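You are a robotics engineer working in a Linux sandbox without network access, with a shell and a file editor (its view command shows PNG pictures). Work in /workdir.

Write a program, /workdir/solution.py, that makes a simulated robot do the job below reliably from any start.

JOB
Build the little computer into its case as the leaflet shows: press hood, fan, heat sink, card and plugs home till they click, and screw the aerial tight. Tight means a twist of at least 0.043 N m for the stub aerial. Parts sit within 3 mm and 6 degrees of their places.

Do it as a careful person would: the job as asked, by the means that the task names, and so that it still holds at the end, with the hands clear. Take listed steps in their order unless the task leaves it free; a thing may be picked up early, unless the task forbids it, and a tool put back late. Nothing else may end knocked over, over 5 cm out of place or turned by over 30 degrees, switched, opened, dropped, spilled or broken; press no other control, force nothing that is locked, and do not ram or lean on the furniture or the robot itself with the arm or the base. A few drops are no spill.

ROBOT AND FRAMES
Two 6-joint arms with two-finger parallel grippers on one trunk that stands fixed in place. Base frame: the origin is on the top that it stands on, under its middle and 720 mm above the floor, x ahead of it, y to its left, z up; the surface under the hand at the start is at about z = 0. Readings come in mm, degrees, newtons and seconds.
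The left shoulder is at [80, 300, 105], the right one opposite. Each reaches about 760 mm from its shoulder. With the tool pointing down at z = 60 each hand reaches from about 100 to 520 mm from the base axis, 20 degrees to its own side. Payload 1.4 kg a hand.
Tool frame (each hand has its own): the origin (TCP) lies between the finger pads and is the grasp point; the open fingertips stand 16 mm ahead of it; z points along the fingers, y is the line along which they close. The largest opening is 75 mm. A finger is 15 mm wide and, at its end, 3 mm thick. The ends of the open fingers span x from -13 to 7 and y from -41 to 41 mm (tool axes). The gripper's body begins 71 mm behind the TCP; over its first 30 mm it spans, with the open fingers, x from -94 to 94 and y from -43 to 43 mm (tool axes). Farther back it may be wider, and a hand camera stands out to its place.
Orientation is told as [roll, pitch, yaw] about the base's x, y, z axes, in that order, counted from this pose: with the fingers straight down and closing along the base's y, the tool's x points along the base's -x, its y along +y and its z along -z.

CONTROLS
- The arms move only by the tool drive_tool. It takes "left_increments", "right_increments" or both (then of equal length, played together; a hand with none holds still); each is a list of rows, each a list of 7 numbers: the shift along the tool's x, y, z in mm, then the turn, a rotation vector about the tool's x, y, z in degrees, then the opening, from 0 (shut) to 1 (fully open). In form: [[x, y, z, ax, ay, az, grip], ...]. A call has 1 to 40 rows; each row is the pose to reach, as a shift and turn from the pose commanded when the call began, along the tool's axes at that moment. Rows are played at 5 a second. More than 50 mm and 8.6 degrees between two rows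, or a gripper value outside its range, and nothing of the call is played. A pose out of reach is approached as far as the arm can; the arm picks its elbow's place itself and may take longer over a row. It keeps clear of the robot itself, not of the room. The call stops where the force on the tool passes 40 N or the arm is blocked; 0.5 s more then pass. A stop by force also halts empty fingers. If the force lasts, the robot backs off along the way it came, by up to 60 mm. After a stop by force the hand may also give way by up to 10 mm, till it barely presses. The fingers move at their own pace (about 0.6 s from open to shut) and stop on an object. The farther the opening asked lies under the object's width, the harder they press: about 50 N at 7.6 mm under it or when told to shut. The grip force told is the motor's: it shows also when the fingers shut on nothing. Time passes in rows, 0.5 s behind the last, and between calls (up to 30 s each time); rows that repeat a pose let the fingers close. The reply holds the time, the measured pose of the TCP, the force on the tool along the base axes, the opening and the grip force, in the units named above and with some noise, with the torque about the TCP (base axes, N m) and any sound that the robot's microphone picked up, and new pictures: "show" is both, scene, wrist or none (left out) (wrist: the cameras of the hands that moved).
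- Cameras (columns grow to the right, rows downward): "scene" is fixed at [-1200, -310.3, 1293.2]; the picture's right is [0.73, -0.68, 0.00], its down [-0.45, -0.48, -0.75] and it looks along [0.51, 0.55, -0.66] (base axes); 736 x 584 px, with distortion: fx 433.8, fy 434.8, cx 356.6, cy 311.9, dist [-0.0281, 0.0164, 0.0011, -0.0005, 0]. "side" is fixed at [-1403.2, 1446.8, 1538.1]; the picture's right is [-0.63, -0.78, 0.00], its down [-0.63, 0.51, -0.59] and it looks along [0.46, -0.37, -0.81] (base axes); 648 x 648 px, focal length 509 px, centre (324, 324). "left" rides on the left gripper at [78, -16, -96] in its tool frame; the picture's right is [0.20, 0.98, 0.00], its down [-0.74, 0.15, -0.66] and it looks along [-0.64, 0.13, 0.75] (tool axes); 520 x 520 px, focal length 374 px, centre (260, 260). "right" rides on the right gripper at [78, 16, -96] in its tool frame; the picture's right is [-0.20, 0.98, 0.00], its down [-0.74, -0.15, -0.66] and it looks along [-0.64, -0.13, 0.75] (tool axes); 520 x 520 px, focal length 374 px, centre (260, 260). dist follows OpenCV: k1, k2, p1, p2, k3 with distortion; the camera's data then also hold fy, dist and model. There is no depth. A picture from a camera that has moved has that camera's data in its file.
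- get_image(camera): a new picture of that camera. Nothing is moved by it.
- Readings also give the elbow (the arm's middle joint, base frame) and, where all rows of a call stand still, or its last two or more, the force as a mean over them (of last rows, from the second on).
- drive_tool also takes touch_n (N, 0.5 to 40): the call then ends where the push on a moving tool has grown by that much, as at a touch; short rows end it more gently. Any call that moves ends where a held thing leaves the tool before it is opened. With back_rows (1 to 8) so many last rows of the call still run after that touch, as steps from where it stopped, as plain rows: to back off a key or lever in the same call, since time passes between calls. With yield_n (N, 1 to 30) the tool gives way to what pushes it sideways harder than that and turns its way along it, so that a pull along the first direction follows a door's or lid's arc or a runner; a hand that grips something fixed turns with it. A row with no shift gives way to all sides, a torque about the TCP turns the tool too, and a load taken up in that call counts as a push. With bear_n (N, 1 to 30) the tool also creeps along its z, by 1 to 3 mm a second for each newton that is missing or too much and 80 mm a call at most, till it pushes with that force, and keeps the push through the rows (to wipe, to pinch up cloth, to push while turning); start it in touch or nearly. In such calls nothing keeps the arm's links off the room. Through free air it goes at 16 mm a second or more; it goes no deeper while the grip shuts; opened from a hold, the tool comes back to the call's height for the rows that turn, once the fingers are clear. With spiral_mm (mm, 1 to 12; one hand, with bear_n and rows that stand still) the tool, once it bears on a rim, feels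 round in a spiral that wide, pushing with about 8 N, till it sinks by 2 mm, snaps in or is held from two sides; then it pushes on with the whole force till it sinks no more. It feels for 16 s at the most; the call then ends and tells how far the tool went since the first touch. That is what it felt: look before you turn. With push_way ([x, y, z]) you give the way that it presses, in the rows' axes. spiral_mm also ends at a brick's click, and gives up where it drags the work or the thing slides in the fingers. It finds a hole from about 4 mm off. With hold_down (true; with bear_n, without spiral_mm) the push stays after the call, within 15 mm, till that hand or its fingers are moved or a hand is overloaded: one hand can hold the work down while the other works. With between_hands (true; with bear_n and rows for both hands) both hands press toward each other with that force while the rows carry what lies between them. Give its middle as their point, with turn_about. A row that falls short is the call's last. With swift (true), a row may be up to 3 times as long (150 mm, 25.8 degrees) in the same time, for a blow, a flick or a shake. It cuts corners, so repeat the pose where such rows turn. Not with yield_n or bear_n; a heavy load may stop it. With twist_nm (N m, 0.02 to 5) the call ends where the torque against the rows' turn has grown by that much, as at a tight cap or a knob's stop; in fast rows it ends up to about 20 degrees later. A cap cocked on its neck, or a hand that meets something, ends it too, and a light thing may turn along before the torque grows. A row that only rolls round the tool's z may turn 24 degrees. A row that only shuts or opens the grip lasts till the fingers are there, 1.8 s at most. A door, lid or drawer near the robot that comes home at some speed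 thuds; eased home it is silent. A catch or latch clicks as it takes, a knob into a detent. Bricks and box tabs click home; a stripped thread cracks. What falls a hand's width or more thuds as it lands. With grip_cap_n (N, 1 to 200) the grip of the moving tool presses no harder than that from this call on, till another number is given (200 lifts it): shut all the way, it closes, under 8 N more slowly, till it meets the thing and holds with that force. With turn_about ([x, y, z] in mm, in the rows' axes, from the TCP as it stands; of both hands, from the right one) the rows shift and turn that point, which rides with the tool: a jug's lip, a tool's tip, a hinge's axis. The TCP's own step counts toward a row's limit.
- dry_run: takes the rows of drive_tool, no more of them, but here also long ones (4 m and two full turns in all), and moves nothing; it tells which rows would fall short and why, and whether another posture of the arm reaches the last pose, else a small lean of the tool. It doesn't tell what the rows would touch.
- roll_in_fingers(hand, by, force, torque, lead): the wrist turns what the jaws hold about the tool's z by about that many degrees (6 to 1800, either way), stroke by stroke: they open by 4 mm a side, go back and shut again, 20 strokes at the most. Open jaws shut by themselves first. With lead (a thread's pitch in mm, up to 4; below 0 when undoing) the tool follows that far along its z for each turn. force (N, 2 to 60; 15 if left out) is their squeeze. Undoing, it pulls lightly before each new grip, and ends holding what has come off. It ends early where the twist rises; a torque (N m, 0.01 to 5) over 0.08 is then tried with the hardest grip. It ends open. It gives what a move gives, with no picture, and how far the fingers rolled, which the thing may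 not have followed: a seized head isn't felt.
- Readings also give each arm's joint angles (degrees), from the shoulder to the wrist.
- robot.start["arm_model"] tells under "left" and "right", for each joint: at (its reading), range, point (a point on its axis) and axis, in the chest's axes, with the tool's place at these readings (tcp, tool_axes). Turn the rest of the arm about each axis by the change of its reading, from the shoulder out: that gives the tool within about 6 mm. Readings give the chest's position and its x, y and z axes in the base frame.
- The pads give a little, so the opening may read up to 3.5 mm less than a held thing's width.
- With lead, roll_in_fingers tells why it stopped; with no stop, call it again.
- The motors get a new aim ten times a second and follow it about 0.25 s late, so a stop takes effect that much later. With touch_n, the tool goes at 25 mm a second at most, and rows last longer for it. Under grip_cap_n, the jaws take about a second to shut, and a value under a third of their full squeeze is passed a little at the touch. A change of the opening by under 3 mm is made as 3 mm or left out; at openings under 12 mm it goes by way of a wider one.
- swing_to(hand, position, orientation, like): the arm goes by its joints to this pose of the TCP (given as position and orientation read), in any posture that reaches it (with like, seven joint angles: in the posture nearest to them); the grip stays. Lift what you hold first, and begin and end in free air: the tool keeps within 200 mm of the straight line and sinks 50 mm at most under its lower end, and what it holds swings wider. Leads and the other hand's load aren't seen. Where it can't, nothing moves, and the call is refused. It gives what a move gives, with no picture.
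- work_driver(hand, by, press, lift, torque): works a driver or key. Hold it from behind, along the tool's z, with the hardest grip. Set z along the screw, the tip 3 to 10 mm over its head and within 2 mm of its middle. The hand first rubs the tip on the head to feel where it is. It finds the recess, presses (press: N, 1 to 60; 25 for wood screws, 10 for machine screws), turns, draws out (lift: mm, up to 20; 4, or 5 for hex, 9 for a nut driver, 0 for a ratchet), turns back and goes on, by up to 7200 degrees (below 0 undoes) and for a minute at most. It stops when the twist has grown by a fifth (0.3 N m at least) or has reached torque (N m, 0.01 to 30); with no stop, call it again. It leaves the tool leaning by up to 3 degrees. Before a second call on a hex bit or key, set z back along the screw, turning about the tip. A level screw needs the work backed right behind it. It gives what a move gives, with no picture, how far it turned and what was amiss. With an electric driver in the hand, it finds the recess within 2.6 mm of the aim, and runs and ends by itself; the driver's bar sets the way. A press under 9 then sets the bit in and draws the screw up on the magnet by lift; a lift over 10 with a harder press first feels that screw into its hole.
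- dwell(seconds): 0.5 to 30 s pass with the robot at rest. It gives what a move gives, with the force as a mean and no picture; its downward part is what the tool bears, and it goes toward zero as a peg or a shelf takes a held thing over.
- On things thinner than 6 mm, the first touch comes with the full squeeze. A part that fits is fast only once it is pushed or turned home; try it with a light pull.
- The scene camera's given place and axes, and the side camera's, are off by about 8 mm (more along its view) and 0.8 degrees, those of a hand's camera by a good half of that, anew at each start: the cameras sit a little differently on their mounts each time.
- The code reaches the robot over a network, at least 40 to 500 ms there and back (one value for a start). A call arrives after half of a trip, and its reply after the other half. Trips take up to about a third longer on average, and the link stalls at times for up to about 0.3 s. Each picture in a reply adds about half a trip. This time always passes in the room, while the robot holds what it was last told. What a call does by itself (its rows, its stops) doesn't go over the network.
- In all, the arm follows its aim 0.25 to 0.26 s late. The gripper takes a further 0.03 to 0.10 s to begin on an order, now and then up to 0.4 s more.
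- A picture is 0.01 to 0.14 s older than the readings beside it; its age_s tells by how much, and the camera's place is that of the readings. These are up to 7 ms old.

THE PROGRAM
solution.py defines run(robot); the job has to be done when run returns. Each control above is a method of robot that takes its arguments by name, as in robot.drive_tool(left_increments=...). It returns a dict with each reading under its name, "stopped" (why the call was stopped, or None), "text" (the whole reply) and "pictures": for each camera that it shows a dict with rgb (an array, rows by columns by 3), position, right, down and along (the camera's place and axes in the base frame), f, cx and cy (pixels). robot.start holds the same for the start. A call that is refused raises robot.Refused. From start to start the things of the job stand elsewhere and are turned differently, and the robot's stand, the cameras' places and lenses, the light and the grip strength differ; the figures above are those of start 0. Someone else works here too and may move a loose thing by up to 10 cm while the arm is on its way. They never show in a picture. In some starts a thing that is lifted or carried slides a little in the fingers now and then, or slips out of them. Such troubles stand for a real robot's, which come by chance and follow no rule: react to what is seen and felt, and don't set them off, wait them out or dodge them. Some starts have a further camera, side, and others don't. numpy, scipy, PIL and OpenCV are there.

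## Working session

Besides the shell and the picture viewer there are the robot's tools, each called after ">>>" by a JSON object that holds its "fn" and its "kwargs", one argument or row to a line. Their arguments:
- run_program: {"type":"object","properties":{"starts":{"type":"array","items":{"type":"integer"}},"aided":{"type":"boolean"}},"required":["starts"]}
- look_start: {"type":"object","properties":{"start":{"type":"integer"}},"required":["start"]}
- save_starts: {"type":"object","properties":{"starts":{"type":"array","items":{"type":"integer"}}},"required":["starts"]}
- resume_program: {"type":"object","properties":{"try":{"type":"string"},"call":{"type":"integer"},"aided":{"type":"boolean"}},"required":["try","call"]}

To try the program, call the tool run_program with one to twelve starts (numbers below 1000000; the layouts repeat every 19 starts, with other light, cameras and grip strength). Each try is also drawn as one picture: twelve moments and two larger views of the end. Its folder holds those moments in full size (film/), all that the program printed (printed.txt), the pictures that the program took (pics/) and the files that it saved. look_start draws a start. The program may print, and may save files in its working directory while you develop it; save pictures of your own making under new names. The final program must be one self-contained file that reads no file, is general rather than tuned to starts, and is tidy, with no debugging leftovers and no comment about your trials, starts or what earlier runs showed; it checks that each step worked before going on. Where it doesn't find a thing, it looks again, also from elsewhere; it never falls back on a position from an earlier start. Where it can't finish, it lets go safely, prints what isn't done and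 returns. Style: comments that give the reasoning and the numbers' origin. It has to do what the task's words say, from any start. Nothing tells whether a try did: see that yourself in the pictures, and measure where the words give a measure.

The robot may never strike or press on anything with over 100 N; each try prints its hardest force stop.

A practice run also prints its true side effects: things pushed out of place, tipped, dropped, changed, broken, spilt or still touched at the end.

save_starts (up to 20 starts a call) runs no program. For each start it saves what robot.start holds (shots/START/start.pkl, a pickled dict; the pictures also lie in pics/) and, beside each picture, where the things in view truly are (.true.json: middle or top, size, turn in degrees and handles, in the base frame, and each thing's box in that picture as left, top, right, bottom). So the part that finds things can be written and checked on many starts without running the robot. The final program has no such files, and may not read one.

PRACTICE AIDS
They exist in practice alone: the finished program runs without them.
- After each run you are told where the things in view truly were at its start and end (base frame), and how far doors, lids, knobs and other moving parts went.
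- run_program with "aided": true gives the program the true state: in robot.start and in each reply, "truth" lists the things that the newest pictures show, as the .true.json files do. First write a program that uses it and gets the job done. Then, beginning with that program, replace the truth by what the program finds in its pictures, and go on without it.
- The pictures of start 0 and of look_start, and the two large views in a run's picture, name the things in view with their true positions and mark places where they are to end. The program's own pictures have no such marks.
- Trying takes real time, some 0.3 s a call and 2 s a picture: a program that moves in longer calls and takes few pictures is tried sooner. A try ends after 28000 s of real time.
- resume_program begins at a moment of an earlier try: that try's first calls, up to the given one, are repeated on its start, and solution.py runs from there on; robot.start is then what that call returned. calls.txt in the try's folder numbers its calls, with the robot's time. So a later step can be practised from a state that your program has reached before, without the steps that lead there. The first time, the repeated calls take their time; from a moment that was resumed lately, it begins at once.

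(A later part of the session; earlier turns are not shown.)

```bash
cd /workdir; cat src/p3_arm.py src/p4_cell.py
```

```text
# ---------------------------------------------------------------------------------------------
# An arm as its motors read it.

class Arm:
    JOINTS = [0, 1, 3, 4, 5, 6]  # the third of the seven that are listed does not move
    # Friction stops each joint this far short of its aim. The amount repeats well, so a joint
    # that always arrives from the same side, aimed that much beyond, lands within 0.1 degrees.
    LAG = np.array([0.38, 0.95, 0.75, 0.58, 0.75, 0.6])
    # The sides to arrive from: those of a hand that sinks; the first and fifth cancel sideways.
    ARRIVE = np.array([1, 1, 1, -1, 1, 1])
    RUN_UP = np.array([0.7, 1.1, 1.1, 1.1, 1.0, 0.9])  # longer than a joint's jerk as it breaks loose
    JERK = 0.3  # a joint that breaks loose jumps about this far: smaller moves are left out
    STIFFNESS = np.array([1.4, 1.4, 1.4, 0.175, 0.175, 0.175])  # N m a degree, from lag and force readings

    def __init__(self, robot, side):
        self.robot, self.side = robot, side
        model, chest = robot.start["arm_model"][side], robot.start["chest position"]
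        self.zero = np.array(model["at"])[self.JOINTS]
        self.points = np.array(model["point"])[self.JOINTS] + chest
        self.axes = unit(np.array(model["axis"])[self.JOINTS])
        self.limits = np.array(model["range"], float)[self.JOINTS].T
        # Leaning back further or folding tighter, the arm would meet its own stand; at 12 degrees
        # the elbow is straight, and near that small moves of the tool need large ones of the joints.
        self.limits[0, 1], self.limits[:, 2], self.limits[1, 3] = -55, (22, 158), 86.5
        self.tool_at_zero = frame(np.transpose(model["tool_axes"]), np.add(model["tcp"], chest))
        self.clicks = 0
        self.read(robot.start)
        self.aim, self.doubt, self.grip = self.tool, 1.0, min(self.opening / WIDEST, 1)
        self.surprise = np.zeros(6)  #D

    def chain(self, joints):
        """The tool's pose, and a point and the axis of each joint."""
        m, points, axes = np.eye(4), [], []
        for point, axis, angle in zip(self.points, self.axes, joints - self.zero):
            points.append(carry(m, point))
            axes.append(m[:3, :3] @ axis)
            link = pose(turn=axis * angle)
            link[:3, 3] = point - link[:3, :3] @ point
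            m = m @ link
        return m @ self.tool_at_zero, np.array(points), np.array(axes)

    def forward(self, joints):
        return self.chain(joints)[0]

    def guess(self, goal):
        """Joint angles that point the arm at a pose, with the elbow up."""
        reach = goal[:2, 3] - self.points[0, :2]
        bearing, yaw = np.degrees(np.arctan2([reach[1], -goal[0, 1]], [reach[0], goal[1, 1]]))
        return np.array([bearing, 0, 0, 0, 0, wrap(bearing - yaw)]) * self.axes[0, 2] + (0, 20, 90, 70, 90, 0)

    def solve(self, goal, seed=None, margin=None):
        """Joint angles for a pose, or None. With a margin they keep so far inside their
        limits, and the tool leans as much as that needs."""
        joints, weights = np.array(self.guess(goal) if seed is None else seed, float), np.array([1, 1, 1, 0.5, 0.5, 0.5])
        for _ in range(25):
            tool, points, axes = self.chain(joints)
            error = weights * (np.kron(np.eye(2), tool[:3, :3]) @ diff(tool, goal))
            slopes = weights[:, None] * np.c_[np.radians(np.cross(axes, tool[:3, 3] - points)), axes].T
            held, allowed = np.zeros(6), np.zeros(6)
            for _ in range(1 if margin is None else 3):
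                move = np.linalg.solve(slopes.T @ slopes + np.diag(0.002 + held), slopes.T @ error + held * allowed)
                move *= 25 / max(np.abs(move).max(), 25)
                if margin is not None:
                    clipped = np.clip(joints + move, self.limits[0] + margin, self.limits[1] - margin) - joints
                    over = np.abs(clipped - move) > 1e-6
                    held[over], allowed[over] = 1e4, clipped[over]
            joints += move
            if np.abs(move).max() < 0.01:
                return joints if norm(error[:3]) < (0.1 if margin is None else 5) else None
        return None

    def slack(self, joints):
        """How far the joints stay from their limits, their lag allowed for."""
        return -np.inf if joints is None else (np.minimum(joints - self.limits[0], self.limits[1] - joints) - self.LAG).min()

    def read(self, reply):
        self.reply = reply
        self.clicks += any(line.startswith("heard") and ("snap" in line or "click" in line) for line in reply["text"].splitlines())
        roll, pitch, yaw = reply[self.side + "_orientation"]
        turned = flat(yaw=yaw) @ pose(turn=(0, pitch, 0)) @ pose(turn=(roll, 0, 0))
        self.tool = pose(reply[self.side + "_position"]) @ turned @ DOWN
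        listed = np.array(reply[self.side + "_joint angles"])[self.JOINTS]
        solved = self.solve(self.tool, listed)  # the pose is told more finely than the angles
        self.joints = listed if solved is None else solved
        self.opening = reply[self.side + "_opening"]

    def push(self):
        """The upward force on the tool; friction alone shows as up to 4 N."""
        return self.reply[self.side + "_ft_force"][2]

    def aimed(self):
        joints = self.solve(self.aim, self.joints)
        return self.joints if joints is None else joints

    def rows(self, poses):
        rows = [np.zeros(6)]
        for goal in poses:
            row = diff(self.aim, goal)
            # Beyond half a turn, the rotation vector must go on growing and not flip round.
            row[3:] = min(row[3:], row[3:] - 360 * unit(row[3:]), key=lambda turn: norm(turn - rows[-1][3:]))
            rows.append(row)
        return {self.side + "_increments": [row.tolist() + [self.grip] for row in rows[1:]]}

    def passes(self, poses):
        """Asks the arm whether it could play these poses, clear of its stops and of the robot itself."""
        some = poses[::-int(np.ceil(len(poses) / 40))][::-1]
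        try:
            return "fall short" not in self.robot.dry_run(**self.rows(some))["text"]
        except self.robot.Refused:
            return False

    def drive(self, poses, grip=None, **options):
        """Plays the poses as rows; tells whether all were played. Rows count from the pose last
        commanded, which is not told, so it is kept in aim, and guessed anew after any stop."""
        if any(goal is not self.aim for goal in poses) and not self.passes(poses):
            print("   DRY", self.robot.dry)  #D
            raise Trouble(f"the {self.side} arm would fall short")
        self.grip = self.grip if grip is None else float(np.clip(grip, 0, 1))
        show = options.pop("show", "none")
        for first in range(0, len(poses), 40):
            part = poses[first:first + 40]
            options["show"] = show if first + 40 >= len(poses) else "none"
            try:
                self.read(self.robot.drive_tool(**self.rows(part), **options))
            except self.robot.Refused as refusal:
                raise Trouble(f"a move was refused: {refusal}") from refusal
            self.aim = part[-1]
            if self.reply["stopped"] or "out of reach" in self.reply["text"]:
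                self.aim, self.doubt = self.tool, 1.0
                return False
        return True

    def steady(self):
        """Makes the aim certain again: a swing sets it, even one to where the tool already is."""
        place = {key: self.reply[f"{self.side}_{key}"] for key in ("position", "orientation")}
        try:
            tool = self.tool
            self.read(self.robot.swing_to(hand=self.side, like=self.reply[self.side + "_joint angles"], **place))
            self.aim, self.doubt = tool, 0.1
        except self.robot.Refused:
            self.doubt = 1.0

    def between(self, start, end, stride, turn):
        count = 1
        while True:
            way = np.linspace(start, end, count + 1)
            tools = [self.forward(joints) for joints in way]
            steps = np.array([diff(a, b) for a, b in zip(tools, tools[1:])])
            excess = max(norm(steps[:, :3]).max() / stride, norm(steps[:, 3:]).max() / turn)
            if excess <= 1:
                return list(way[1:])
            count = max(count + 1, int(count * excess))

    def through(self, stops, stride=45, turn=8.2):
        """Joint angles from the first stop through the others, that move the tool by at most
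        stride mm and turn degrees each (a row may have 50 and 8.6)."""
        return [joints for start, end in zip(stops, stops[1:]) for joints in self.between(start, end, stride, turn)]

    def follow(self, way, exact=False, **options):
        """Plays joint angles through free air. Where the joints end, less the lag that their
        last motion leaves, shows what was really commanded. That is averaged into aim: each
        ending scatters by 0.15 degrees, and the lag changes by 0.3 over 30 degrees of travel."""
        expected = self.joints
        for joints in way:
            expected = np.clip(expected, joints - self.LAG, joints + self.LAG)
        doubt = self.doubt + min(norm(way[-1] - self.joints) / 100, 0.4) ** 2 + 0.003
        if not self.drive([self.forward(joints) for joints in way], **options):
            return False
        gain = 0 if self.push() > 6 else doubt / (doubt + (0.15 if exact else 0.5) ** 2)
        self.surprise = self.joints - expected  #D
        self.aim, self.doubt = self.forward(way[-1] + gain * (self.joints - expected)), doubt * (1 - gain)
        return True

    def leading(self, way):
        """Rows for a way that starts where the joints are. Each joint is aimed ahead by its lag from
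        the first row on, so that all of them start together."""
        moves = np.diff(way, axis=0)
        ahead = self.LAG * np.clip(3 * moves / (np.abs(moves).mean(0) + 1e-9), -1, 1)
        return np.where(np.abs(moves).sum(0) > self.JERK, way[1:] + ahead, way[0])

    def rates(self, joints, point):
        """How a point of the tool moves with each joint, in mm a degree."""
        tool, points, axes = self.chain(joints)
        return np.radians(np.cross(axes, carry(tool, point) - points))

    def load(self, joints, point, force):
        """How far beyond these angles to aim, for the joints' springs to press straight down with
        this force at a point of the tool. (An aim that only lies deeper would tilt the soft wrist.)"""
        return -force * np.degrees(self.rates(joints, point)[:, 2]) / 1000 / self.STIFFNESS

    def swing(self, joints, point, drop):
        """The joint angles after the shoulder alone has lowered a point of the tool by drop."""
        return joints - np.eye(6)[1] * drop / self.rates(joints, point)[1, 2]

    def landing(self, joints, point):
        """The rows that bring every joint to its angle from the usual side. Some run-ups are
        lengthened, so that the given point of the tool comes straight down."""
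        sideways = (self.ARRIVE[:, None] * self.rates(joints, point))[:, :2].T
        longer = nnls(np.r_[sideways, np.diag([0.5, 9, 9, 0.3, 0.3, 9])], np.r_[-sideways @ self.RUN_UP, np.zeros(6)])[0]
        run_up = self.ARRIVE * (self.RUN_UP + longer)
        rows = [-run_up - self.ARRIVE * self.LAG] * 2 + [self.ARRIVE * self.LAG - left * run_up for left in (0.85, 0.4, 0, 0)]
        return list(np.clip(joints + rows, self.limits[0] + 2, self.limits[1] - 2))


# ---------------------------------------------------------------------------------------------
# What is known: a tree of frames with one covariance over all of them (an error-state Kalman
# filter). A part hangs from the table, a hand or another part; a camera from its hand.

class Belief:
    # What a joint's gear gives under the hand's weight, in degrees for each mm of its lever.
    SAG = np.array([0, 0.0009, 0.0009, 0.006, 0.006, 0])
    BIAS = np.array([1.2, 1.2, 1.2, 1.5, 1.5, 2.5])  # the readings' lasting errors
    STRAY = np.array([0.12, 0.12, 0.12, 0.2, 0.2, 0.2])  # and those that change with the posture

    def __init__(self, arms):
        self.arms, self.slots, self.cov = arms, {}, np.zeros((0, 0))
        self.parent, self.local, self.errors, self.posture = {}, {}, {}, {}
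        for side, arm in arms.items():
            self.put(side + " foot", "table", pose(arm.points[0]), (4, 4, 2, 0.5, 0.5, 0.5))
            camera = arm.robot.start["pictures"][side]
            mount = inv(arm.tool) @ frame(np.c_[camera["right"], camera["down"], camera["along"]], camera["position"])
            self.put(side + " eye", side, mount, (2.5, 2.5, 5.5, 0.35, 0.35, 0.35))
            for kind, spread in (("bias", self.BIAS), ("stray", self.STRAY)):
                self.renew((side, kind), spread)
                self.errors[side, kind] = np.zeros(6)
            self.posture[side] = arm.joints

    def renew(self, key, spread):
        if key not in self.slots:
            self.slots[key] = slice(len(self.cov), len(self.cov) + 6)
            self.cov = np.pad(self.cov, (0, 6))
        self.cov[self.slots[key]] = self.cov[:, self.slots[key]] = 0
        self.loosen(key, spread)

    def loosen(self, key, spread):
        """Adds doubt: six standard deviations, or a covariance."""
        self.cov[self.slots[key], self.slots[key]] += np.diag(np.square(spread)) if np.ndim(spread) == 1 else spread

    def put(self, name, parent, local, spread):
        self.parent[name], self.local[name] = parent, local
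        self.renew(name, spread)

    def attach(self, name, parent):
        """Hangs a frame from another parent, where it is."""
        local, slopes = self.relative(parent, name)
        change = np.eye(len(self.cov))
        change[self.slots[name]] = slopes
        self.parent[name], self.local[name], self.cov = parent, local, change @ self.cov @ change.T

    def offsets(self, side, joints):
        tool, points, axes = self.arms[side].chain(joints)
        levers = (np.cross(carry(tool, np.array([-35, 0, -100])) - points, (0, 0, -1)) * axes).sum(1)
        return self.errors[side, "bias"] + self.errors[side, "stray"] + self.SAG * levers

    def stand(self, side):
        return self.local[side + " foot"] @ pose(-self.arms[side].points[0])

    def tool_at(self, side, joints):
        """Where the tool truly is when the joints read so."""
        return self.stand(side) @ self.arms[side].forward(joints + self.offsets(side, joints))

    def joints_for(self, side, goal, seed=None, margin=None):
        """What the joints must read for the tool to be truly at the goal, or None."""
        arm, goal = self.arms[side], inv(self.stand(side)) @ goal
        joints = arm.solve(goal, seed)
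        if margin is None:
            return None if joints is None else joints - self.offsets(side, joints - self.offsets(side, joints))
        near = seed if joints is None else joints
        return arm.solve(goal @ inv(arm.forward(near + self.offsets(side, near))) @ arm.forward(near), seed, margin)
< truncated lines 272-397 >
...t]

    def picture(self, side):
        """The picture that came with the arm's last move, or else a new one."""
        arm = self.arms[side]
        if side not in arm.reply["pictures"]:
            arm.reply["pictures"] = self.robot.get_image(camera=side)["pictures"]
        self.belief.moved(side)
        return Picture(arm.reply["pictures"][side])

    def hiders(self, side, but):
        """What may hide a shape from this camera, each grown by the doubt about its place."""
        to_eye = inv(self.belief.where(side + " eye"))
        things = [(PARTS[name].shape, to_eye @ self.belief.where(name), 0.3) for name in self.known() if name != but]
        opening = self.arms[side].opening + (3 if self.held[side] == but else 0)  # the pads sink into a held part
        return things + [(hand_shape(round(opening)), to_eye @ self.belief.where(side), 0.8)]

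    def see_fingers(self, side, picture):
        """The open fingers show how the camera sits on its hand."""
        at, slopes = self.belief.relative(side + " eye", side)
        fit = picture.search(hand_shape(self.arms[side].opening), at, slopes @ self.belief.cov @ slopes.T, [])
        if fit.score > 0.5:
            self.belief.learn(side + " eye", side, fit, np.diag(np.square((0.3, 0.3, 0.3, 0.5, 0.5, 0.5))))
        return fit.score > 0.5

    def in_fingers(self, name, spread):
        to_part = adjoint(inv(self.belief.local[name]) @ pose(PADS))
        return to_part @ np.diag(np.square(spread)) @ to_part.T

    def on_table(self, name, spread):
        """The covariance of a loose part whose middle is in doubt by so much, in the table's axes."""
        at = self.belief.local[name]
        to_part = adjoint(inv(at) @ pose(carry(at, PARTS[name].shape.middle)))
        return to_part @ np.diag(np.square(spread)) @ to_part.T

    def play_of(self, name):
        """How the part may have got away from where it is believed to be, as a covariance."""
        parent, at = self.belief.parent[name], self.belief.where(name)
        if parent in self.arms:
            # It slides down, and turns about the closing line as far as its weight has a lever.
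            tool = self.belief.where(parent)
            lever = np.cross(carry(at, PARTS[name].shape.middle) - carry(tool, PADS), tool[:3, 1])[2]
            down = np.r_[at[2, :3], 0, 0, 0]
            return self.in_fingers(name, (0.4, 0.3, 0.4, 0.7, 0.7 + 0.25 * abs(lever), 0.7)) + 16 * np.outer(down, down)
        if name in self.fallen:
            return self.on_table(name, (4, 4, 1, 3, 3, 4))
        return np.diag(np.square((6, 6, 0.1, 0.05, 0.05, 4) if parent == "table" else (1, 1, 2, 1.5, 1.5, 2)))

    def floor_of(self, name, at):
        """A fit's least error. Rounded edges and highlights shift an outline by some 0.2 mm, which
        on a small part looks like a large change of distance or tilt."""
        shape = PARTS[name].shape
        ray = (inv(at)[:3, 3] - shape.middle) * 0.25 / shape.radius
        floor = np.diag(np.square([0.1] * 3 + [np.degrees(0.15 / shape.radius)] * 3))
        floor[:3, :3] += np.outer(ray, ray)
        floor[5, 5] += 1e4 * (PARTS[name].turns == ROUND)  # nothing shows a round part's yaw
        to_origin = adjoint(pose(shape.middle))
        return to_origin @ floor @ to_origin.T * (3 if self.belief.parent[name] in self.arms else 1)

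    def escapes(self, name):
        """Larger moves than play_of allows: a held part swings about the closing line, and one in
        the holder may have been tipped till it leans on its socket or peg, at 12 degrees."""
        if self.belief.parent[name] in self.arms:
            local = self.belief.local[name]
            return [inv(local) @ about(PADS, (0, angle, 0)) @ local for angle in range(-56, 57, 7)]
        tips = [tip for tip in itertools.product(range(-12, 13, 6), repeat=2) if norm(tip) < 14]
        return [about(np.array([0, 0, 3]), (*tip, 0)) for tip in tips] if self.belief.parent[name] == "holder" else []

    def see_wide(self, picture, name, at, cov, others, fit):
        """Searches further afield, and takes a clearly better fit to mean that the part has moved."""
        belief, shape = self.belief, PARTS[name].shape
        mover = "base" if name in self.seated else name  # what is in its place moves only with the case
        held = belief.parent[name] in self.arms
        moves, play = self.escapes(name) if fit.score < (self.FAIR if held else 0.55) else [], self.play_of(mover)
        if moves:
            play = play + (self.in_fingers(name, (2, 0, 0, 0, 3, 0)) if held else np.diag([0, 0, 0, 4, 4, 0]))
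        across = adjoint(belief.relative(name, mover)[0])
        found = [(picture.search(shape, at @ move, cov + across @ play @ across.T, others), move) for move in [np.eye(4)] + moves]
        wide, move = max(found, key=lambda pair: pair[0].score)
        # A held part that has not moved is found within 2.3 pixels; a small slide is in reach of the first fit too.
        slid = held and picture.apart(shape, at, fit.at) > 2.5
        if wide.score < max(fit.score + (-0.03 if slid else 0.07), self.GOOD) or wide.pixels < 0.6 * fit.pixels or picture.apart(shape, at, wide.at) < 1.5:
            return fit
        belief.local[name] = belief.local[name] @ move
        belief.loosen(mover, play)
        self.stirred.add(name)
        print("   WIDE", name)  #D
        return wide

    def see(self, side, picture, name):
        """Measures a part. Tells whether it is there, or None if too little of its place is in view."""
        belief, shape, eye = self.belief, PARTS[name].shape, side + " eye"
        at, slopes = belief.relative(eye, name)
        cov, others = slopes @ belief.cov @ slopes.T, self.hiders(side, name)
        held, shown = self.held[side] == name, picture.shown(shape, at, others)
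        share = shown / max(picture.shown(shape, at, others[-1:] if held else []), 1)
        self.last = name, NO_FIT, others, at  #D
        if shown < 80:
            return None
        fit = picture.search(shape, at, cov + np.diag([0.04] * 6), others, keep=2)
        # Partly hidden, a small part can be taken for one that is further off and tilted.
        measurable = share > 0.85 or not held
        doubtful = fit.score < 0.75 or held and picture.apart(shape, at, fit.at) > 2.5
        if doubtful and measurable and (name not in self.seated or name == "hood"):
            fit = self.see_wide(picture, name, at, cov, others, fit)
        self.last = name, fit, others, at  #D
        if fit.score < (self.FAIR if held or name == "aerial" else self.GOOD):
            return False if share > 0.3 else None
        # A held part shows the same side in every picture: a second look would only repeat the errors.
        if not held or name in self.stirred and measurable:
            belief.learn(eye, name, fit, self.floor_of(name, at))
            self.stirred.discard(name)
        return True

    def look(self, side, *names):
        """Measures the parts in a new picture; returns what see tells of each."""
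        picture = self.picture(side)
        return [self.see(side, picture, name) for name in names]

    def obstacles(self, but=()):
        loads = self.held.values()
        return [(PARTS[name].shape, self.belief.where(name)) for name in self.known()
                if name not in but and name not in loads] + [(TRUNK, np.eye(4))]

    def cells(self, points):
        index = np.round((points[..., :2] - self.MAP[0, 0]) / 5).astype(int)
        return tuple(np.moveaxis(np.clip(index, 0, np.subtract(self.MAP.shape[:2], 1)), -1, 0))

    def intrusion(self, points):
        """How deep the points may reach into unknown things."""
        return (self.clutter[self.cells(points)] - points[:, 2]).max()

    def is_free(self, side, way, floor, wary):
        """Whether the hand and its load keep over the floor, and 12 mm clear of all, at these joint angles."""
        moving = [(hand_shape(round(self.arms[side].opening)), np.eye(4))]
        if self.held[side]:
            moving.append((PARTS[self.held[side]].shape, self.belief.local[self.held[side]]))
        things = self.obstacles() + [(hand_shape(75), self.belief.where(OTHER[side]))]
        for joints in way:
            tool = self.belief.tool_at(side, joints)
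            for shape, local in moving:
                at = tool @ local
                points = carry(at, shape.sparse)
                if points[:, 2].min() < floor or wary and self.intrusion(points) > -10:
                    return False
                if any(gap(shape, at, other, other_at, 12) < (12 if wary else 3) for other, other_at in things):
                    return False
        return True

    def climb(self, side, joints, height, slant=False):
        """Joint angles up from these, until the tool is at this height. Far out, the wrist's
        range ends, and the tool leans."""
        way, tool = [joints], self.belief.tool_at(side, joints)
        rise = height - tool[2, 3]
        for up in np.linspace(0, rise, int(np.ceil(rise / 25)) + 1)[1:] if rise > 1 else ():
            joints = self.belief.joints_for(side, raised(tool, up, slant), joints, margin=4)
            if joints is None:
                break
            way.append(joints)
        return way

    def leg(self, side, joints, height):
        """The climb at either end of a route. A hand leans to get into a tight or far place,
        and best leaves it along its fingers, where nothing is in the way of that."""
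        if self.belief.tool_at(side, joints)[2, 2] > -0.99:
            way = self.climb(side, joints, height, slant=True)
            if self.is_free(side, way[1:], 0, True):
                return way
        return self.climb(side, joints, height)

    def route(self, side, end):
        """A way to these joint angles: up, across at the least height that is free, and down.
        It is given as the stops between which all joints move evenly."""
        arm, refusals = self.arms[side], 0
        far = norm(arm.tool[:2, 3] - arm.forward(end)[:2, 3]) > 40
        floor = self.OVERHEAD if far else 10
        for wary, height in itertools.product((True, False), range(100 if far else 40, 280, 20)):
            up, down = self.leg(side, arm.joints, height), self.leg(side, end, height)[::-1]
            if not self.is_free(side, [up[-1], down[0]], floor, wary):
                continue
            middle = (up[-1] + down[0]) / 2
            # Straight, drawn in, further out, or by the arm's own side.
            for bend in ([], [middle + (0, -15, 8, 0, 0, 0)], [middle + (0, 12, -16, 0, 0, 0)], [np.r_[self.PARKED[:5], middle[5]]]):
                across = [up[-1]] + bend + [down[0]]
                if min(map(arm.slack, bend), default=1) > 0 and self.is_free(side, arm.through(across, 25), floor, wary):
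                    # The arm runs 0.25 s behind and would cut the corners: it waits a row at each.
                    stops = up[1:] + up[1:][-1:] + across[1:] + down[:-1][:1] + down[1:]
                    if arm.passes([arm.forward(joints) for joints in arm.through([arm.aimed()] + stops)]):
                        return stops
                    refusals += 1
            if refusals > 7:
                break
        raise Trouble(f"no free way for the {side} arm")

    def play(self, side, stops, last=(), **options):
        """Moves through the stops, then plays the rows last."""
        arm = self.arms[side]
        if not arm.follow(arm.through([arm.aimed()] + stops) + list(last), **options):
            raise Trouble(f"the {side} arm was stopped: {arm.reply['stopped'] or 'out of reach'}")

    def reach(self, side, goal, lean=2.0, margin=1):
        """Joint angles for a pose. To keep them so far from their limits, the tool may lean so much about its foot."""
        joints, aim = self.belief.joints_for(side, goal), goal
        if joints is None or self.arms[side].slack(joints) < margin - 0.5:
            joints = self.arms[side].guess(goal) if joints is None else joints
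            for _ in range(2):
                joints = self.belief.joints_for(side, aim, joints, margin)
                if joints is None:
                    break
                aim = pose(carry(goal, self.foot(side)) - carry(self.belief.tool_at(side, joints), self.foot(side))) @ aim
        if joints is None or norm(diff(goal, self.belief.tool_at(side, joints))[3:]) > lean:
            raise Trouble(f"the {side} arm cannot reach {goal[:3, 3].round()}")
        return joints

    def above(self, side, goal, rise, slant):
        """Joint angles from which the hand sees the goal, and can come down to it."""
        return self.climb(side, self.reach(side, goal), max(goal[2, 3] + rise + 15, 100), slant)[-1]

    def travel(self, side, joints, **options):
        self.play(side, self.route(side, joints), [joints] * 2, **options)

    def park(self, side):
        if np.abs(self.arms[side].joints - self.PARKED).max() > 5:
            self.travel(side, self.PARKED)

    def foot(self, side):
        """The point of the tool that comes down first: under the held part, or the fingertips."""
        return self.belief.local[self.held[side]][:3, 3] if self.held[side] else TIPS

    def land(self, side, joints, slant=False, **options):
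        """A short, exact move; or a plain one, where the robot itself leaves no room for the run-up."""
        arm = self.arms[side]
        rows = arm.landing(joints, self.foot(side))
        if not arm.passes([arm.forward(q) for q in rows]):
            return self.glide(side, self.belief.tool_at(side, joints), **options)
        rise = self.belief.where(side)[2, 3] - self.belief.tool_at(side, rows[0])[2, 3]
        stops = self.climb(side, joints, self.belief.tool_at(side, joints)[2, 3] + rise, slant)[:0:-1] if rise > 15 else []
        self.play(side, stops + rows[:1], rows[1:], exact=True, **options)

    def rows_through(self, side, poses):
        arm = self.arms[side]
        way = [arm.joints]
        for goal in poses:
            joints = self.belief.joints_for(side, goal, way[-1], margin=2)
            way.append(way[-1] if joints is None else joints)
        return list(arm.leading(np.array(way)))

    def line_to(self, side, goal, stride):
        start = self.belief.where(side)
        shift = diff(start, goal)
        count = int(np.ceil(max(norm(shift[:3]) / stride, norm(shift[3:]) / 4, 1)))
        return self.rows_through(side, [start @ step(shift * (i + 1) / count) for i in range(count)])

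    def glide(self, side, goal, stride=8, **options):
        """A straight move at close quarters."""
        rows = self.line_to(side, goal, stride)
        self.play(side, rows[:1], rows[1:] + rows[-1:] * 2, **options)

    def bear(self, side, rows, **options):
        """Plays rows in touch with something, where the joints' lag tells nothing of the aim."""
        arm = self.arms[side]
        return arm.drive([arm.forward(joints) for joints in arm.through([arm.aimed()] + rows)], **options)
```

```bash
cd /workdir; sed -n 268,323p src/p3_arm.py; sed -n 1,76p src/p4_cell.py
```

```text
        if margin is None:
            return None if joints is None else joints - self.offsets(side, joints - self.offsets(side, joints))
        near = seed if joints is None else joints
        return arm.solve(goal @ inv(arm.forward(near + self.offsets(side, near))) @ arm.forward(near), seed, margin)

    def where(self, name):
        if name == "table":
            return np.eye(4)
        if name in self.arms:
            return self.tool_at(name, self.arms[name].joints)
        return self.where(self.parent[name]) @ self.local[name]

    def slopes(self, name):
        """How the frame moves, in the table's axes, with each number of the state."""
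        if name == "table":
            return np.zeros((6, len(self.cov)))
        if name in self.arms:
            out, (_, points, axes) = self.slopes(name + " foot"), self.arms[name].chain(self.arms[name].joints)
            out[:, self.slots[name, "bias"]] = out[:, self.slots[name, "stray"]] = np.c_[np.radians(np.cross(points, axes)), axes].T
        else:
            out = self.slopes(self.parent[name])
            out[:, self.slots[name]] = adjoint(self.where(name))
        return out

    def relative(self, a, b):
        """The pose of b in a, and how it moves with the state."""
        at = self.where(b)
        return inv(self.where(a)) @ at, adjoint(inv(at)) @ (self.slopes(b) - self.slopes(a))

    def moved(self, side):
        """The passing errors fade over some 40 degrees of motion, and new ones come."""
        joints, key = self.arms[side].joints, (side, "stray")
        kept = np.exp(-norm(joints - self.posture[side]) / 40 - 0.02)
        self.errors[key] *= kept
        self.cov[self.slots[key]] *= kept
        self.cov[:, self.slots[key]] *= kept
        self.loosen(key, self.STRAY * np.sqrt(1 - kept ** 2))
        self.posture[side] = joints

    def learn(self, eye, name, fit, floor):
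        """Takes in a fit. No fit is better than the shape's sizes are: floor is its least covariance."""
        at, slopes = self.relative(eye, name)
        soften = np.linalg.inv(np.eye(6) + fit.info @ floor)
        info, evidence = soften @ fit.info, soften @ (fit.info @ diff(at, fit.at) + fit.pull)
        gain = self.cov @ slopes.T @ np.linalg.inv(np.eye(6) + info @ slopes @ self.cov @ slopes.T)
        change = gain @ evidence
        self.cov -= gain @ info @ slopes @ self.cov
        self.cov = (self.cov + self.cov.T) / 2
        for key, slot in self.slots.items():
            if key in self.local:
                self.local[key] = self.local[key] @ step(change[slot])
            else:
                self.errors[key] += change[slot]
        for side, arm in self.arms.items():
            # The wrist's pitch cannot be aimed over 86.5 degrees, and may stick where it truly is at 88.
            arm.limits[1, 3] = min(86.5, 88 - self.errors[side, "bias"][3])


# ---------------------------------------------------------------------------------------------
# The parts, in the leaflet's order.

@dataclass
class Part:
    name: str
    shape: Shape
    host: str = None      # what it goes onto ...
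    seat: tuple = None    # ... and where, in the host's frame
    turns: tuple = (0,)   # the yaws in which it fits there
    clear: float = 0.0    # how far over its seat it is well clear of everything
    lead: float = 0.0     # how far over its seat it stays when it misses its pins, socket or stud
    caught: float = 0.0   # how far it must have sunk to be pressed; sink, card and stick hardly sink unpressed
    play: float = 0.7     # how well it is lined up: about half of what its chamfers catch
    holds: tuple = ()     # x, y, height of the fingertips, yaw of the closing line from y, width
    clicks: bool = True
    rest: float = 0.0     # how far over its seat it is let go
    inward: tuple = (0, 0)  # how far beside its seat it passes the rim of the hood's window


HALVES, QUARTERS, ROUND = (0, 180), (0, 90, 180, 270), tuple(range(0, 360, 30))
PARTS = {part.name: part for part in (
    Part("base", base_shape()),
    Part("holder", holder_shape()),
    # The board lies too flat to take by its edges: its two USB sockets make a handle.
    Part("board", board_shape(), "base", (0, 0, 15.9), (0,), 22, 6.5, 3.7, 0.8,
         ((22, -9.5, 7, 0, 25.7), (22, -8.5, 6.5, 90, 16)), clicks=False),
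    Part("heat sink", sink_shape(), "board", (-18, -8, 1.9), QUARTERS, 19, 4, 4, 0.55, ((0, 0, 5, 0, 22), (0, 0, 5, 90, 22))),
    Part("card", card_shape(), "board", (-14, 19, 1.9), HALVES, 21, 5.5, 5.5, 0.6, ((0, 0, 14, 0, 4.7), (0, 0, 15, 90, 33))),
    Part("hood", hood_shape(), "base", (0, 0, 10), (0,), 24, 8, 5.5, 0.9, ((0, 0, 24, 0, 58.7),)),
    Part("fan", fan_shape(), "hood", (-18, -8, 37.8), QUARTERS, 21, 5.3, 3.7, 0.55, ((0, 0, 4, 0, 34), (0, 0, 4, 90, 34))),
    Part("aerial", aerial_shape(), "board", (26, 18, 8.7), ROUND, 28, 7, 4.2, 0.6,
         tuple((0, 0, 41, yaw, 10.8) for yaw in ROUND[:6]), clicks=False, rest=3, inward=(0, -2.5)),
    Part("receiver", plug_shape(49.3), "board", (22.05, 0, 2.9), HALVES, 28, 11, 8, 0.6, ((0, 0, 35, 90, 18), (0, 0, 35, 0, 8.5)), inward=(1.5, 0)),
    Part("stick", plug_shape(57.3), "board", (22.05, -17, 2.9), HALVES, 28, 11, 10.7, 0.6, ((0, 0, 43, 90, 18), (0, 0, 43, 0, 8.5)), inward=(1.5, 0)),
)}
IN_HOLDER = {"aerial": (30.2, 20, 11.8), "receiver": (28, -20, 12), "stick": (-28, -20, 12)}
OTHER = {"left": "right", "right": "left"}
TIPS = np.array([-1.5, 0, 16])  # the middle of the fingers' ends, in the tool's frame
PADS = np.array([-1.5, 0, 10])  # the middle of the patch that holds a part
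# The robot itself: a mast that leans back from a round foot, and the two arms' stands.
TRUNK = (Shape().turned((0, 0), [(0, 104), (60, 104)]).turned((0, 0), [(60, 80), (100, 80)])
         .hull([level(circle(46), (-2, 0), 100), level(circle(46), (-90, 0), 600)])
         .turned((60, 300), [(0, 70), (100, 70)]).turned((60, -300), [(0, 70), (100, 70)]).done(6))


# ---------------------------------------------------------------------------------------------
# The robot at its table: seeing, and getting about.

class Cell:
    GOOD = 0.45            # the least score of a true fit; false ones of small shapes reach 0.4
    FAIR = 0.33            # enough for a held part and the dark aerial: they often stand against something as dark
    OVERHEAD = 80          # the things about that are not modelled are lower than this
    PARKED = np.array([-15, -10, 104, 80, 90, 0])  # high up and drawn in
    # Maps of the table have cells of 5 mm, with these middles.
    MAP = np.stack(np.meshgrid(np.arange(-200, 801, 5.0), np.arange(-900, 901, 5.0), indexing="ij"), -1)
    # How a part may move in the fingers, in the tool's axes: as they shut, and as it is pressed.
    CLOSING = (0.4, 1.5, 0.3, 1, 0.7, 1.5)
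    PRESSED = (0.25, 0.2, 0.5, 0.4, 1, 0.3)

    def __init__(self, robot):
        self.robot = robot
        self.arms = {side: Arm(robot, side) for side in ("left", "right")}
        self.belief = Belief(self.arms)
        self.held = {side: None for side in self.arms}
        self.seated = []
        self.stirred = set()  # held parts that may have moved in the fingers since they were measured
        self.fallen = set()   # loose parts that may lie any way up
        self.clutter = np.full(self.MAP.shape[:2], -np.inf)  # how high unknown things may stand

    def known(self):
        return [name for name in PARTS if name in self.belief.parent]

    def picture(self, side):
```

```bash
cd /workdir; cat src/p5_find.py src/p6_plan.py
```

```text
# ---------------------------------------------------------------------------------------------
# Finding things. Colours are given as Picture.tint gives them: a mean, and how widely it varies.

TABLE = (0, 0, 0), (0.06, 0.08, 0.7)
GREY = (-0.12, 0.29, -0.3), (0.07, 0.1, 0.45)
DARK = (-0.12, 0.27, -0.6), (0.12, 0.15, 0.6)
YELLOW = (-0.05, -0.4, 0.3), (0.1, 0.25, 0.5)
PURPLE = (0.06, 0.48, -0.3), (0.12, 0.13, 0.5)
TEAL = (-0.78, 0.27, 0), (0.25, 0.11, 0.7)
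COPPER = (0.38, -0.1, -0.1), (0.18, 0.15, 0.6)
ORANGE = (0.55, -0.37, -0.1), (0.17, 0.23, 0.6)
GREEN = (-0.62, -0.08, -0.3), (0.28, 0.22, 0.7)
RED = (0.97, 0.08, -0.3), (0.23, 0.23, 0.7)
WOOD = (0.15, -0.06, 0), (0.07, 0.09, 0.5)


def dots(xs, ys):
    return np.array(list(itertools.product(xs, ys)), float)


def rim(width, depth):
    return np.delete(dots((-width / 2, 0, width / 2), (-depth / 2, 0, depth / 2)), 4, 0)


# How each thing looks from above: a colour, a height, and where at that height it shows.
PATTERNS = {
    "base": ((GREY, 10, rim(134, 84)), (YELLOW, 10, dots((-26.3, 26.3), [-38.5])), (TABLE, 0, rim(175, 125))),
    "holder": ((RED, 66, dots((-33, -23), [-20])), (WOOD, 12, rim(92, 62)), (TABLE, 0, rim(135, 105))),
    "board": ((PURPLE, 2, rim(74, 46)), (TABLE, 0, rim(108, 76))),
    "heat sink": ((COPPER, 16, dots((-6, 0, 6), (-6, 0, 6))), (TABLE, 6, circle(56, 8))),
    "card": ((GREEN, 23, dots((-12, -4, 4, 12), [0])), (DARK, 10, dots((-8, 8), [0])),
             (TABLE, 12, dots((-28, 28), [0])), (TABLE, 12, dots((-10, 10), (-20, 20)))),
    "hood": ((TEAL, 38, np.r_[dots((-50, 3, 50), (-22, 0, 22)), dots((-35, -18), [18])]), (TABLE, 25, rim(150, 100))),
    "fan": ((ORANGE, 13, circle(9, 4)), (DARK, 15, rim(27, 27)), (TABLE, 6, circle(70, 8))),
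}


class Finder(Cell):
    GRID = 2.5    # of the search for a pattern
    FOUND = 0.3   # the least merit of a sighting; other things and the leaflet's drawings stay under it
    # Postures that look down from about 380 mm. The hand hides a third of each picture, so they
    # overlap well; a second round looks from elsewhere. A wall may stand beside the table, so they
    # keep within 150 mm of the shoulder's side, and the outer ones serve only work that lies out there.
    ROUNDS = ([(45, -20, 105, 75, 50, 90), (22, -20, 105, 75, 50, 100), (0, -20, 105, 82, 50, 90), (-15, -20, 105, 82, 70, 90),
               (-15, -30, 112, 82, 70, 110), (60, -20, 105, 82, 130, -110), (30, -30, 112, 82, 110, -110)],
              [(30, -20, 105, 75, 50, 110), (0, -20, 105, 75, 50, 110), (-15, -20, 105, 75, 70, 110),
               (75, -20, 105, 82, 130, -90), (45, -20, 105, 82, 130, -90), (15, -20, 105, 82, 115, -90)])
    OUTER = [(turn, -20, 105, 75, 55, 90) for turn in (-45, -75, -105)]

    def __init__(self, robot):
        super().__init__(robot)
        self.merits = dict.fromkeys(PATTERNS, 0.0)  # of each thing's best sighting; 0 while it is to be found

    def hosts(self, name):
        """What the part stands on, from the table up."""
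        parent = self.belief.parent[name]
        return self.hosts(parent) + [parent] if parent in PARTS else []

    def root(self, name):
        return (self.hosts(name) + [name])[0]

    def lose(self, name):
        self.merits[self.root(name)] = 0.0
        return Missing(f"the {self.root(name)} is not where it was")

    def match_pattern(self, side, picture, name):
        """How well a thing's pattern fits somewhere on the table (0 to 1), and where."""
        eye = self.belief.where(side + " eye")
        centre = eye[:2, 3] - eye[:2, 2] * eye[2, 3] / eye[2, 2]
        steps, pad = self.GRID * np.arange(-170, 171), 46
        places = centre + np.stack(np.meshgrid(steps, steps, indexing="ij"), -1)
        size, layers, best = len(steps) - 2 * pad, [], (0.0, None)
        for colour, height, points in PATTERNS[name]:
            seen = carry(inv(eye), np.dstack([places, np.full(places.shape[:2], height)]))
            layers.append((picture.sample(picture.likeness(colour), picture.project(seen)) * picture.inside(seen), points))
        for yaw in range(0, 360 // len(PARTS[name].turns), 10):
            total = 1
            for layer, points in layers:
                shifts = np.round(points @ flat(yaw=yaw)[:2, :2].T / self.GRID).astype(int) + pad
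                total = total * sum(layer[i:i + size, j:j + size] for i, j in shifts) / len(points)
            i, j = np.unravel_index(total.argmax(), total.shape)
            if total[i, j] > best[0]:
                best = total[i, j], flat(*places[i + pad, j + pad], 0, yaw)
        return best[0] ** (1 / len(layers)), best[1]

    def sight(self, side, picture, name):
        """Looks for a thing anywhere in the picture, by colour first and then by its edges."""
        belief, shape, eye = self.belief, PARTS[name].shape, side + " eye"
        likeness, guess = self.match_pattern(side, picture, name)
        if likeness < 0.45:
            return
        # The guess lies on the right ray whatever the camera's error: only distance and tilt are in doubt.
        table, slopes = belief.relative(eye, "table")
        slopes, at = adjoint(inv(guess)) @ slopes, table @ guess
        doubt, ray = np.diag(slopes @ belief.cov @ slopes.T), np.r_[unit(inv(at)[:3, 3]), 0, 0, 0]
        cov = np.diag([16, 16, 0.1, doubt[3], doubt[4], (300 / shape.radius) ** 2]) + 1.5 * doubt[2] * np.outer(ray, ray)
        others = self.hiders(side, name)[-1:] + [(PARTS[rider].shape, at @ belief.relative(name, rider)[0], 3)
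                                                for rider in self.known() if name in self.hosts(rider)]
        turns = HALVES if name in ("hood", "board") else (0,)  # their patterns hardly tell their ends apart
        fit = max((picture.search(shape, at @ flat(yaw=turn), cov, others) for turn in turns), key=lambda fit: fit.score)
        merit, same = likeness * fit.score, False
        print(f"   sight {name} {likeness:.2f} {fit.score:.2f}", (belief.where(eye) @ fit.at)[:3, 3].round())  #D
        if merit < self.FOUND:
            return
        if self.merits[name]:
            seen = min((fit.at @ flat(yaw=turn) for turn in PARTS[name].turns), key=lambda m: abs(diff(table @ belief.where(name), m)[5]))
            apart = diff(table @ belief.where(name), seen)
            same = norm(apart[:2]) < 12 + 3.5 * np.sqrt(doubt[0] + doubt[1]) and abs(apart[5]) < 20
        if same:
            fit = picture.fit(shape, seen, seen, cov, others, (1, 0.8))
        elif merit > self.merits[name]:
            self.stand_on_table(name, inv(table) @ fit.at, 60)
        else:
            return
        belief.learn(eye, name, fit, 2 * self.floor_of(name, fit.at))
        self.merits[name] = max(self.merits[name], merit)

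    def stand_on_table(self, name, at, doubt):
        yaw = np.degrees(np.arctan2(at[1, 0], at[0, 0]))
        self.belief.put(name, "table", flat(*at[:2, 3], 0, yaw), (doubt, doubt, 0.3, 0.15, 0.15, doubt / 2))
        for plug, place in IN_HOLDER.items():
            if name == "holder" and plug not in self.belief.parent:
                self.belief.put(plug, "holder", flat(*place), (0.5, 0.5, 0.3, 0.7, 0.7, 1.5))

    def wanted(self):
        """The things that stand on the table by themselves, or are thought to."""
        return [name for name in PATTERNS if self.belief.parent.get(name, "table") == "table"]

    def sweep(self, side, postures):
        """Looks for the things from each posture; returns what map_clutter needs of each view."""
        views = []
        self.park(OTHER[side])
        for joints in np.array(postures, float):
            self.travel(side, joints, grip=0, show="wrist")
            picture = self.picture(side)
            self.robot.note("survey", side=side)  #D
            views.append((side, self.arms[side].joints, Lens(self.arms[side].reply["pictures"][side]), picture.bare()))
            for name in self.wanted():
                self.sight(side, picture, name)
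        return views

    def survey(self):
        """Sweeps both hand cameras over the table, to find the things and the room between them."""
        views = []
        self.merits = {name: min(merit, self.FOUND) for name, merit in self.merits.items()}
        for postures in self.ROUNDS:
            views += self.sweep("left", postures) + self.sweep("right", postures)
            aside = self.belief.where("base")[1, 3] if self.merits["base"] else 0
            if abs(aside) > 200:
                views += self.sweep("left" if aside > 0 else "right", self.OUTER)
            if all(self.merits[name] for name in self.wanted()):
                break
        self.map_clutter(views)

    def map_clutter(self, views):
        """Wherever no view shows bare table and no known thing stands, something else does. It is
        taken to rise from its rim as steeply as the leaflets on their stands."""
        floor = np.dstack([self.MAP, np.zeros(self.MAP.shape[:2])])
        votes = np.zeros(self.MAP.shape[:2])
        for side, joints, lens, mask in views:
            mount, on_hand = self.belief.local[side + " eye"], carry(inv(self.belief.tool_at(side, joints)), floor)
            seen = carry(inv(mount), on_hand)
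            in_view = lens.inside(seen)
            in_view[in_view] = ~hand_shape(0).hides(mount[:3, 3], on_hand[in_view], 4)
            # Each thing hides some table behind it, so a view of bare table counts for more.
            votes += in_view * (3.0 * lens.sample(mask, lens.project(seen), cv2.INTER_NEAREST) - 1)
        bare = np.uint8(votes > 0)
        for name in self.known():
            outline = cv2.convexHull(np.int32(np.transpose(self.cells(carry(self.belief.where(name), PARTS[name].shape.sparse))[::-1])))
            cv2.fillConvexPoly(bare, outline, 1)
            cv2.polylines(bare, [outline], True, 1, 5)
        covered = cv2.morphologyEx(1 - bare, cv2.MORPH_OPEN, np.ones((2, 2)))
        # The leaflets stand well ahead and face the robot: all along their sides they rise with x from their foot.
        rows = np.arange(len(covered))[:, None]
        foot = np.maximum.accumulate(np.where(cv2.morphologyEx(covered, cv2.MORPH_OPEN, np.ones((25, 25))), 0, rows))
        depth = 5 * np.maximum(cv2.distanceTransform(covered, cv2.DIST_L2, 3), (rows - foot) * (self.MAP[foot, 0, 0] > 250))
        self.clutter = np.where(covered, np.minimum(20 + 1.3 * depth, 200), -np.inf)


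# ---------------------------------------------------------------------------------------------
# Choosing a hand and a hold.

@dataclass(eq=False)
class Hold:
    side: str
    grasp: np.ndarray  # the tool in the part's frame
    width: float
    lean: float = 0.0  # from upright, about the line along which the fingers close


@dataclass
class Plan:
    merit: float
    hold: Hold
    host: str         # what the part is put on ...
    seat: np.ndarray  # ... and where


class Planner(Finder):
    EASY = 12.0   # the slack that leaves nothing to wish for, where a part has to be lined up
    SPARE = 14    # how much wider than a part the fingers open to take it
    HOVER = 4.5   # how far over its pins, socket or stud a part is lined up
    LEANING = 0.2  # the ease that a degree of lean costs, in taking and again in pressing
    # A closer look may change the joints' angles by up to this much; the arm should have room for most of it.
    SWAY = np.array([(a, 0, 0, 0, b, 0) for a in (1.3, -1.3) for b in (2.5, -2.5)]
                    + [(0, 1.3, 2, 2.5, 0, 0), (0, -1.3, 2, 2.5, 0, 0), (0, 1.3, -2, -2.5, 0, 0)])

    def __init__(self, robot):
        super().__init__(robot)
        self.hold = None  # the last one that was taken
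        self.failed = []  # the holds that went wrong with the present part

    def holds(self, part):
        # Beyond 35 degrees of lean the gripper's body or its camera would come down on the table.
        for side, (x, y, z, yaw, width), flip, lean in itertools.product(self.arms, part.holds, HALVES, (0, 10, -10, 20, -20, 28, -28, 35, -35)):
            # A leaning finger's end dips by half its width times the sine.
            tips = flat(x, y, z + 6.3 * abs(np.sin(np.radians(lean))), yaw + flip)
            yield Hold(side, tips @ DOWN @ pose(turn=(0, lean, 0)) @ pose(-TIPS), width, abs(lean))

    def blame(self, hold):
        """What speaks against a hold because it, or one like it, has gone wrong."""
        return sum(np.interp(norm(diff(old.grasp, hold.grasp)[3:]), (0, 40), (7, 0)) for old in self.failed if old.side == hold.side)

    def ease(self, part, hold, at, rise, spare, enough=6.0):
        """How well the hand stands with the part at this pose, and rise over it: 0 at best, and minus
        infinity where it cannot. It wants enough slack in each joint (degrees) and half as much room (mm)."""
        arm, tool, least = self.arms[hold.side], at @ hold.grasp, enough
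        for up in (rise, 0):
            joints = self.belief.joints_for(hold.side, raised(tool, up))
            least = min(least, arm.slack(joints) - 1)
            if least <= 0:
                return -np.inf
        least = min(least, (158 - joints[2]) / 3)  # a tightly folded arm is near its own stand
        hands = [hand_shape(min(round(hold.width + more), 75)) for more in (0, spare)]
        least = min(least, 2 * min(gap(hand, tool, *other, 8) for other in self.obstacles([part.name]) for hand in hands) - 1)
        # The map takes shadows for things too, so it only speaks against a pose, and rules none out.
        return least - enough - 0.4 * max(self.intrusion(carry(tool, hands[1].sparse)) + 8, 0) if least > 0 else -np.inf

    def hidden(self, part, hold, at):
        """The share of the held part that other things hide from the hand's camera at this pose."""
        eye, points = (at @ hold.grasp @ self.belief.local[hold.side + " eye"])[:3, 3], carry(at, part.shape.sparse)
        return np.any([other.hides(carry(inv(m), eye), carry(inv(m), points)) for other, m in self.obstacles([part.name])], 0).mean()

    def is_loose(self, part):
        return self.belief.parent[part.name] == "table"

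    def clearing(self, part, hold):
        """How far the hand must rise from a hold for its fingers to be 8 mm over the part's top."""
        return part.shape.high[2] + 8 - carry(hold.grasp, TIPS)[2]

    def gets_there(self, hold, at, rise, slant, sway):
        """Asks the arm whether it can come to work on a part at this pose, and from rise over it.
        Only the arm knows how near it comes to its own stand, the mast and the other arm."""
        side, arm, goal = hold.side, self.arms[hold.side], at @ hold.grasp

        def passes(stops, way=()):
            return arm.passes([arm.forward(q) for q in arm.through([arm.aimed()] + stops, 150, 25) + list(way)])

        try:
            top, hover = self.above(side, goal, rise, slant), self.reach(side, raised(goal, rise, slant), 25, 5)
            way = np.vstack([hover, hover + sway * self.SWAY, self.reach(side, goal) + sway * self.SWAY])
            way = np.clip(way, arm.limits[0] + 1, arm.limits[1] - 1)
            # A route takes long to find, so first the straight way is tried, if it is open.
            return (passes([top], way) or not passes([top])) and passes(self.route(side, top), way)
        except Trouble:
            return False

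    def takes(self, part):
        """The holds by which the part can be taken as it stands, with their merits, the best first."""
        if part.name in self.held.values():
            return [(0.0, Hold(self.hold.side, inv(self.belief.local[part.name]), self.hold.width))]
        at = self.belief.where(part.name)
        takes = [(self.ease(part, hold, at, 20, self.SPARE) - self.LEANING * hold.lean - self.blame(hold), hold) for hold in self.holds(part)]
        return sorted((take for take in takes if take[0] > -np.inf), key=lambda take: -take[0])

    def seatings(self, part, takes):
        """The plans that put the part in its place by one of these holds, the best first."""
        plans = []
        for (merit, hold), turn in itertools.product(takes, part.turns):
            seat = flat(*part.seat, turn)
            ease = self.ease(part, hold, self.belief.where(part.host) @ seat, part.clear, 6, self.EASY)
            if ease > -np.inf:
                hidden = self.hidden(part, hold, self.belief.where(part.host) @ flat(z=part.clear) @ seat)
                plans.append(Plan(merit + ease - self.LEANING * hold.lean - 20 * hidden, hold, part.host, seat))
        return sorted(plans, key=lambda plan: -plan.merit)

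    def free_spots(self, part):
        """Poses on the table with 15 mm of bare table round the part, the nearest first."""
        here, things = self.belief.where(part.name), self.obstacles([part.name])
        # Only between the other things is there sure to be table; a wall has its colour too.
        ys = [self.belief.where(name)[1, 3] for name in self.known()]
        spots = dots(range(120, 461, 30), np.arange(min(ys) - 30, max(ys) + 31, 30))
        spots = spots[norm(np.abs(spots) - (60, 300)) > 170]
        size = part.shape.high - part.shape.low + 30
        floor = level(dots(*(np.linspace(-s / 2, s / 2, int(s / 8) + 2) for s in size[:2])), (0, 0), 0)
        for spot, yaw in itertools.product(spots[np.argsort(norm(spots - here[:2, 3]))], range(0, 360 // len(part.turns), 30)):
            at = flat(*spot, 0, yaw)
            if self.intrusion(carry(at, floor)) < 0 and all(gap(part.shape, at, *other, 20) >= 20 for other in things):
                yield at

    def relays(self, part, firsts, seconds):
        """Plans that set the part down where it can be taken anew for its place, each with that
        second hold. They come as the spots do, the easy ones at once and the others at the end."""
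        others = []
        for at in self.free_spots(part) if firsts and seconds else ():
            puts = [(self.ease(part, hold, at, 25, 7), merit, hold) for merit, hold in firsts]
            for (put, merit, hold), second in itertools.product([put for put in puts if put[0] > -5], seconds):
                take = self.ease(part, second.hold, at, 20, self.SPARE)
                total = merit + put + take + second.merit
                if total > firsts[0][0] + seconds[0].merit - 1:
                    yield Plan(total, hold, "table", at), second.hold
                elif take > -5:
                    others.append((Plan(total, hold, "table", at), second.hold))
        yield from sorted(others, key=lambda other: -other[0].merit)

    def best_plan(self, part, sway):
        """A wrist rolls only 118 degrees each way, so a part that fits one way round may have
        to be set down and taken again; that is also worth it for much more ease."""
        @functools.cache
        def can_take(hold):
            return self.held[hold.side] or self.gets_there(hold, self.belief.where(part.name), self.clearing(part, hold), self.is_loose(part), sway)

        def can_put(plan):
            return self.gets_there(plan.hold, self.belief.where(plan.host) @ plan.seat, part.clear, False, sway)

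        takes = self.takes(part)
        direct = next((plan for plan in self.seatings(part, takes) if can_take(plan.hold) and can_put(plan)), None)
        if part.name in IN_HOLDER or direct and direct.merit > -10:
            return direct
        firsts = list(itertools.islice((take for take in takes if can_take(take[1])), 3))
        seconds = self.seatings(part, [(-self.LEANING * hold.lean, hold) for hold in self.holds(part)]) if firsts else []
        for relay, second in itertools.islice(self.relays(part, firsts, list(itertools.islice(filter(can_put, seconds), 4))), 40):
            if direct and relay.merit < direct.merit + 4:
                break
            if can_put(relay) and self.gets_there(second, relay.seat, self.clearing(part, second), True, sway):
                return relay
        return direct

    def choose(self, part):
        for side in self.arms:
            self.park(side)
        best = None
        for sway, cost in ((0.7, 0), (0.35, 3), (0.1, 7)):
            plan = self.best_plan(part, sway)
            if plan and (not best or plan.merit - cost > best.merit):
                best = Plan(plan.merit - cost, plan.hold, plan.host, plan.seat)
                print("SWAY", sway)  #D
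            if best and best.merit > -12 - cost:
                break
        if best:
            return best
        raise Missing(f"no hand can bring the {part.name} to its place")
```

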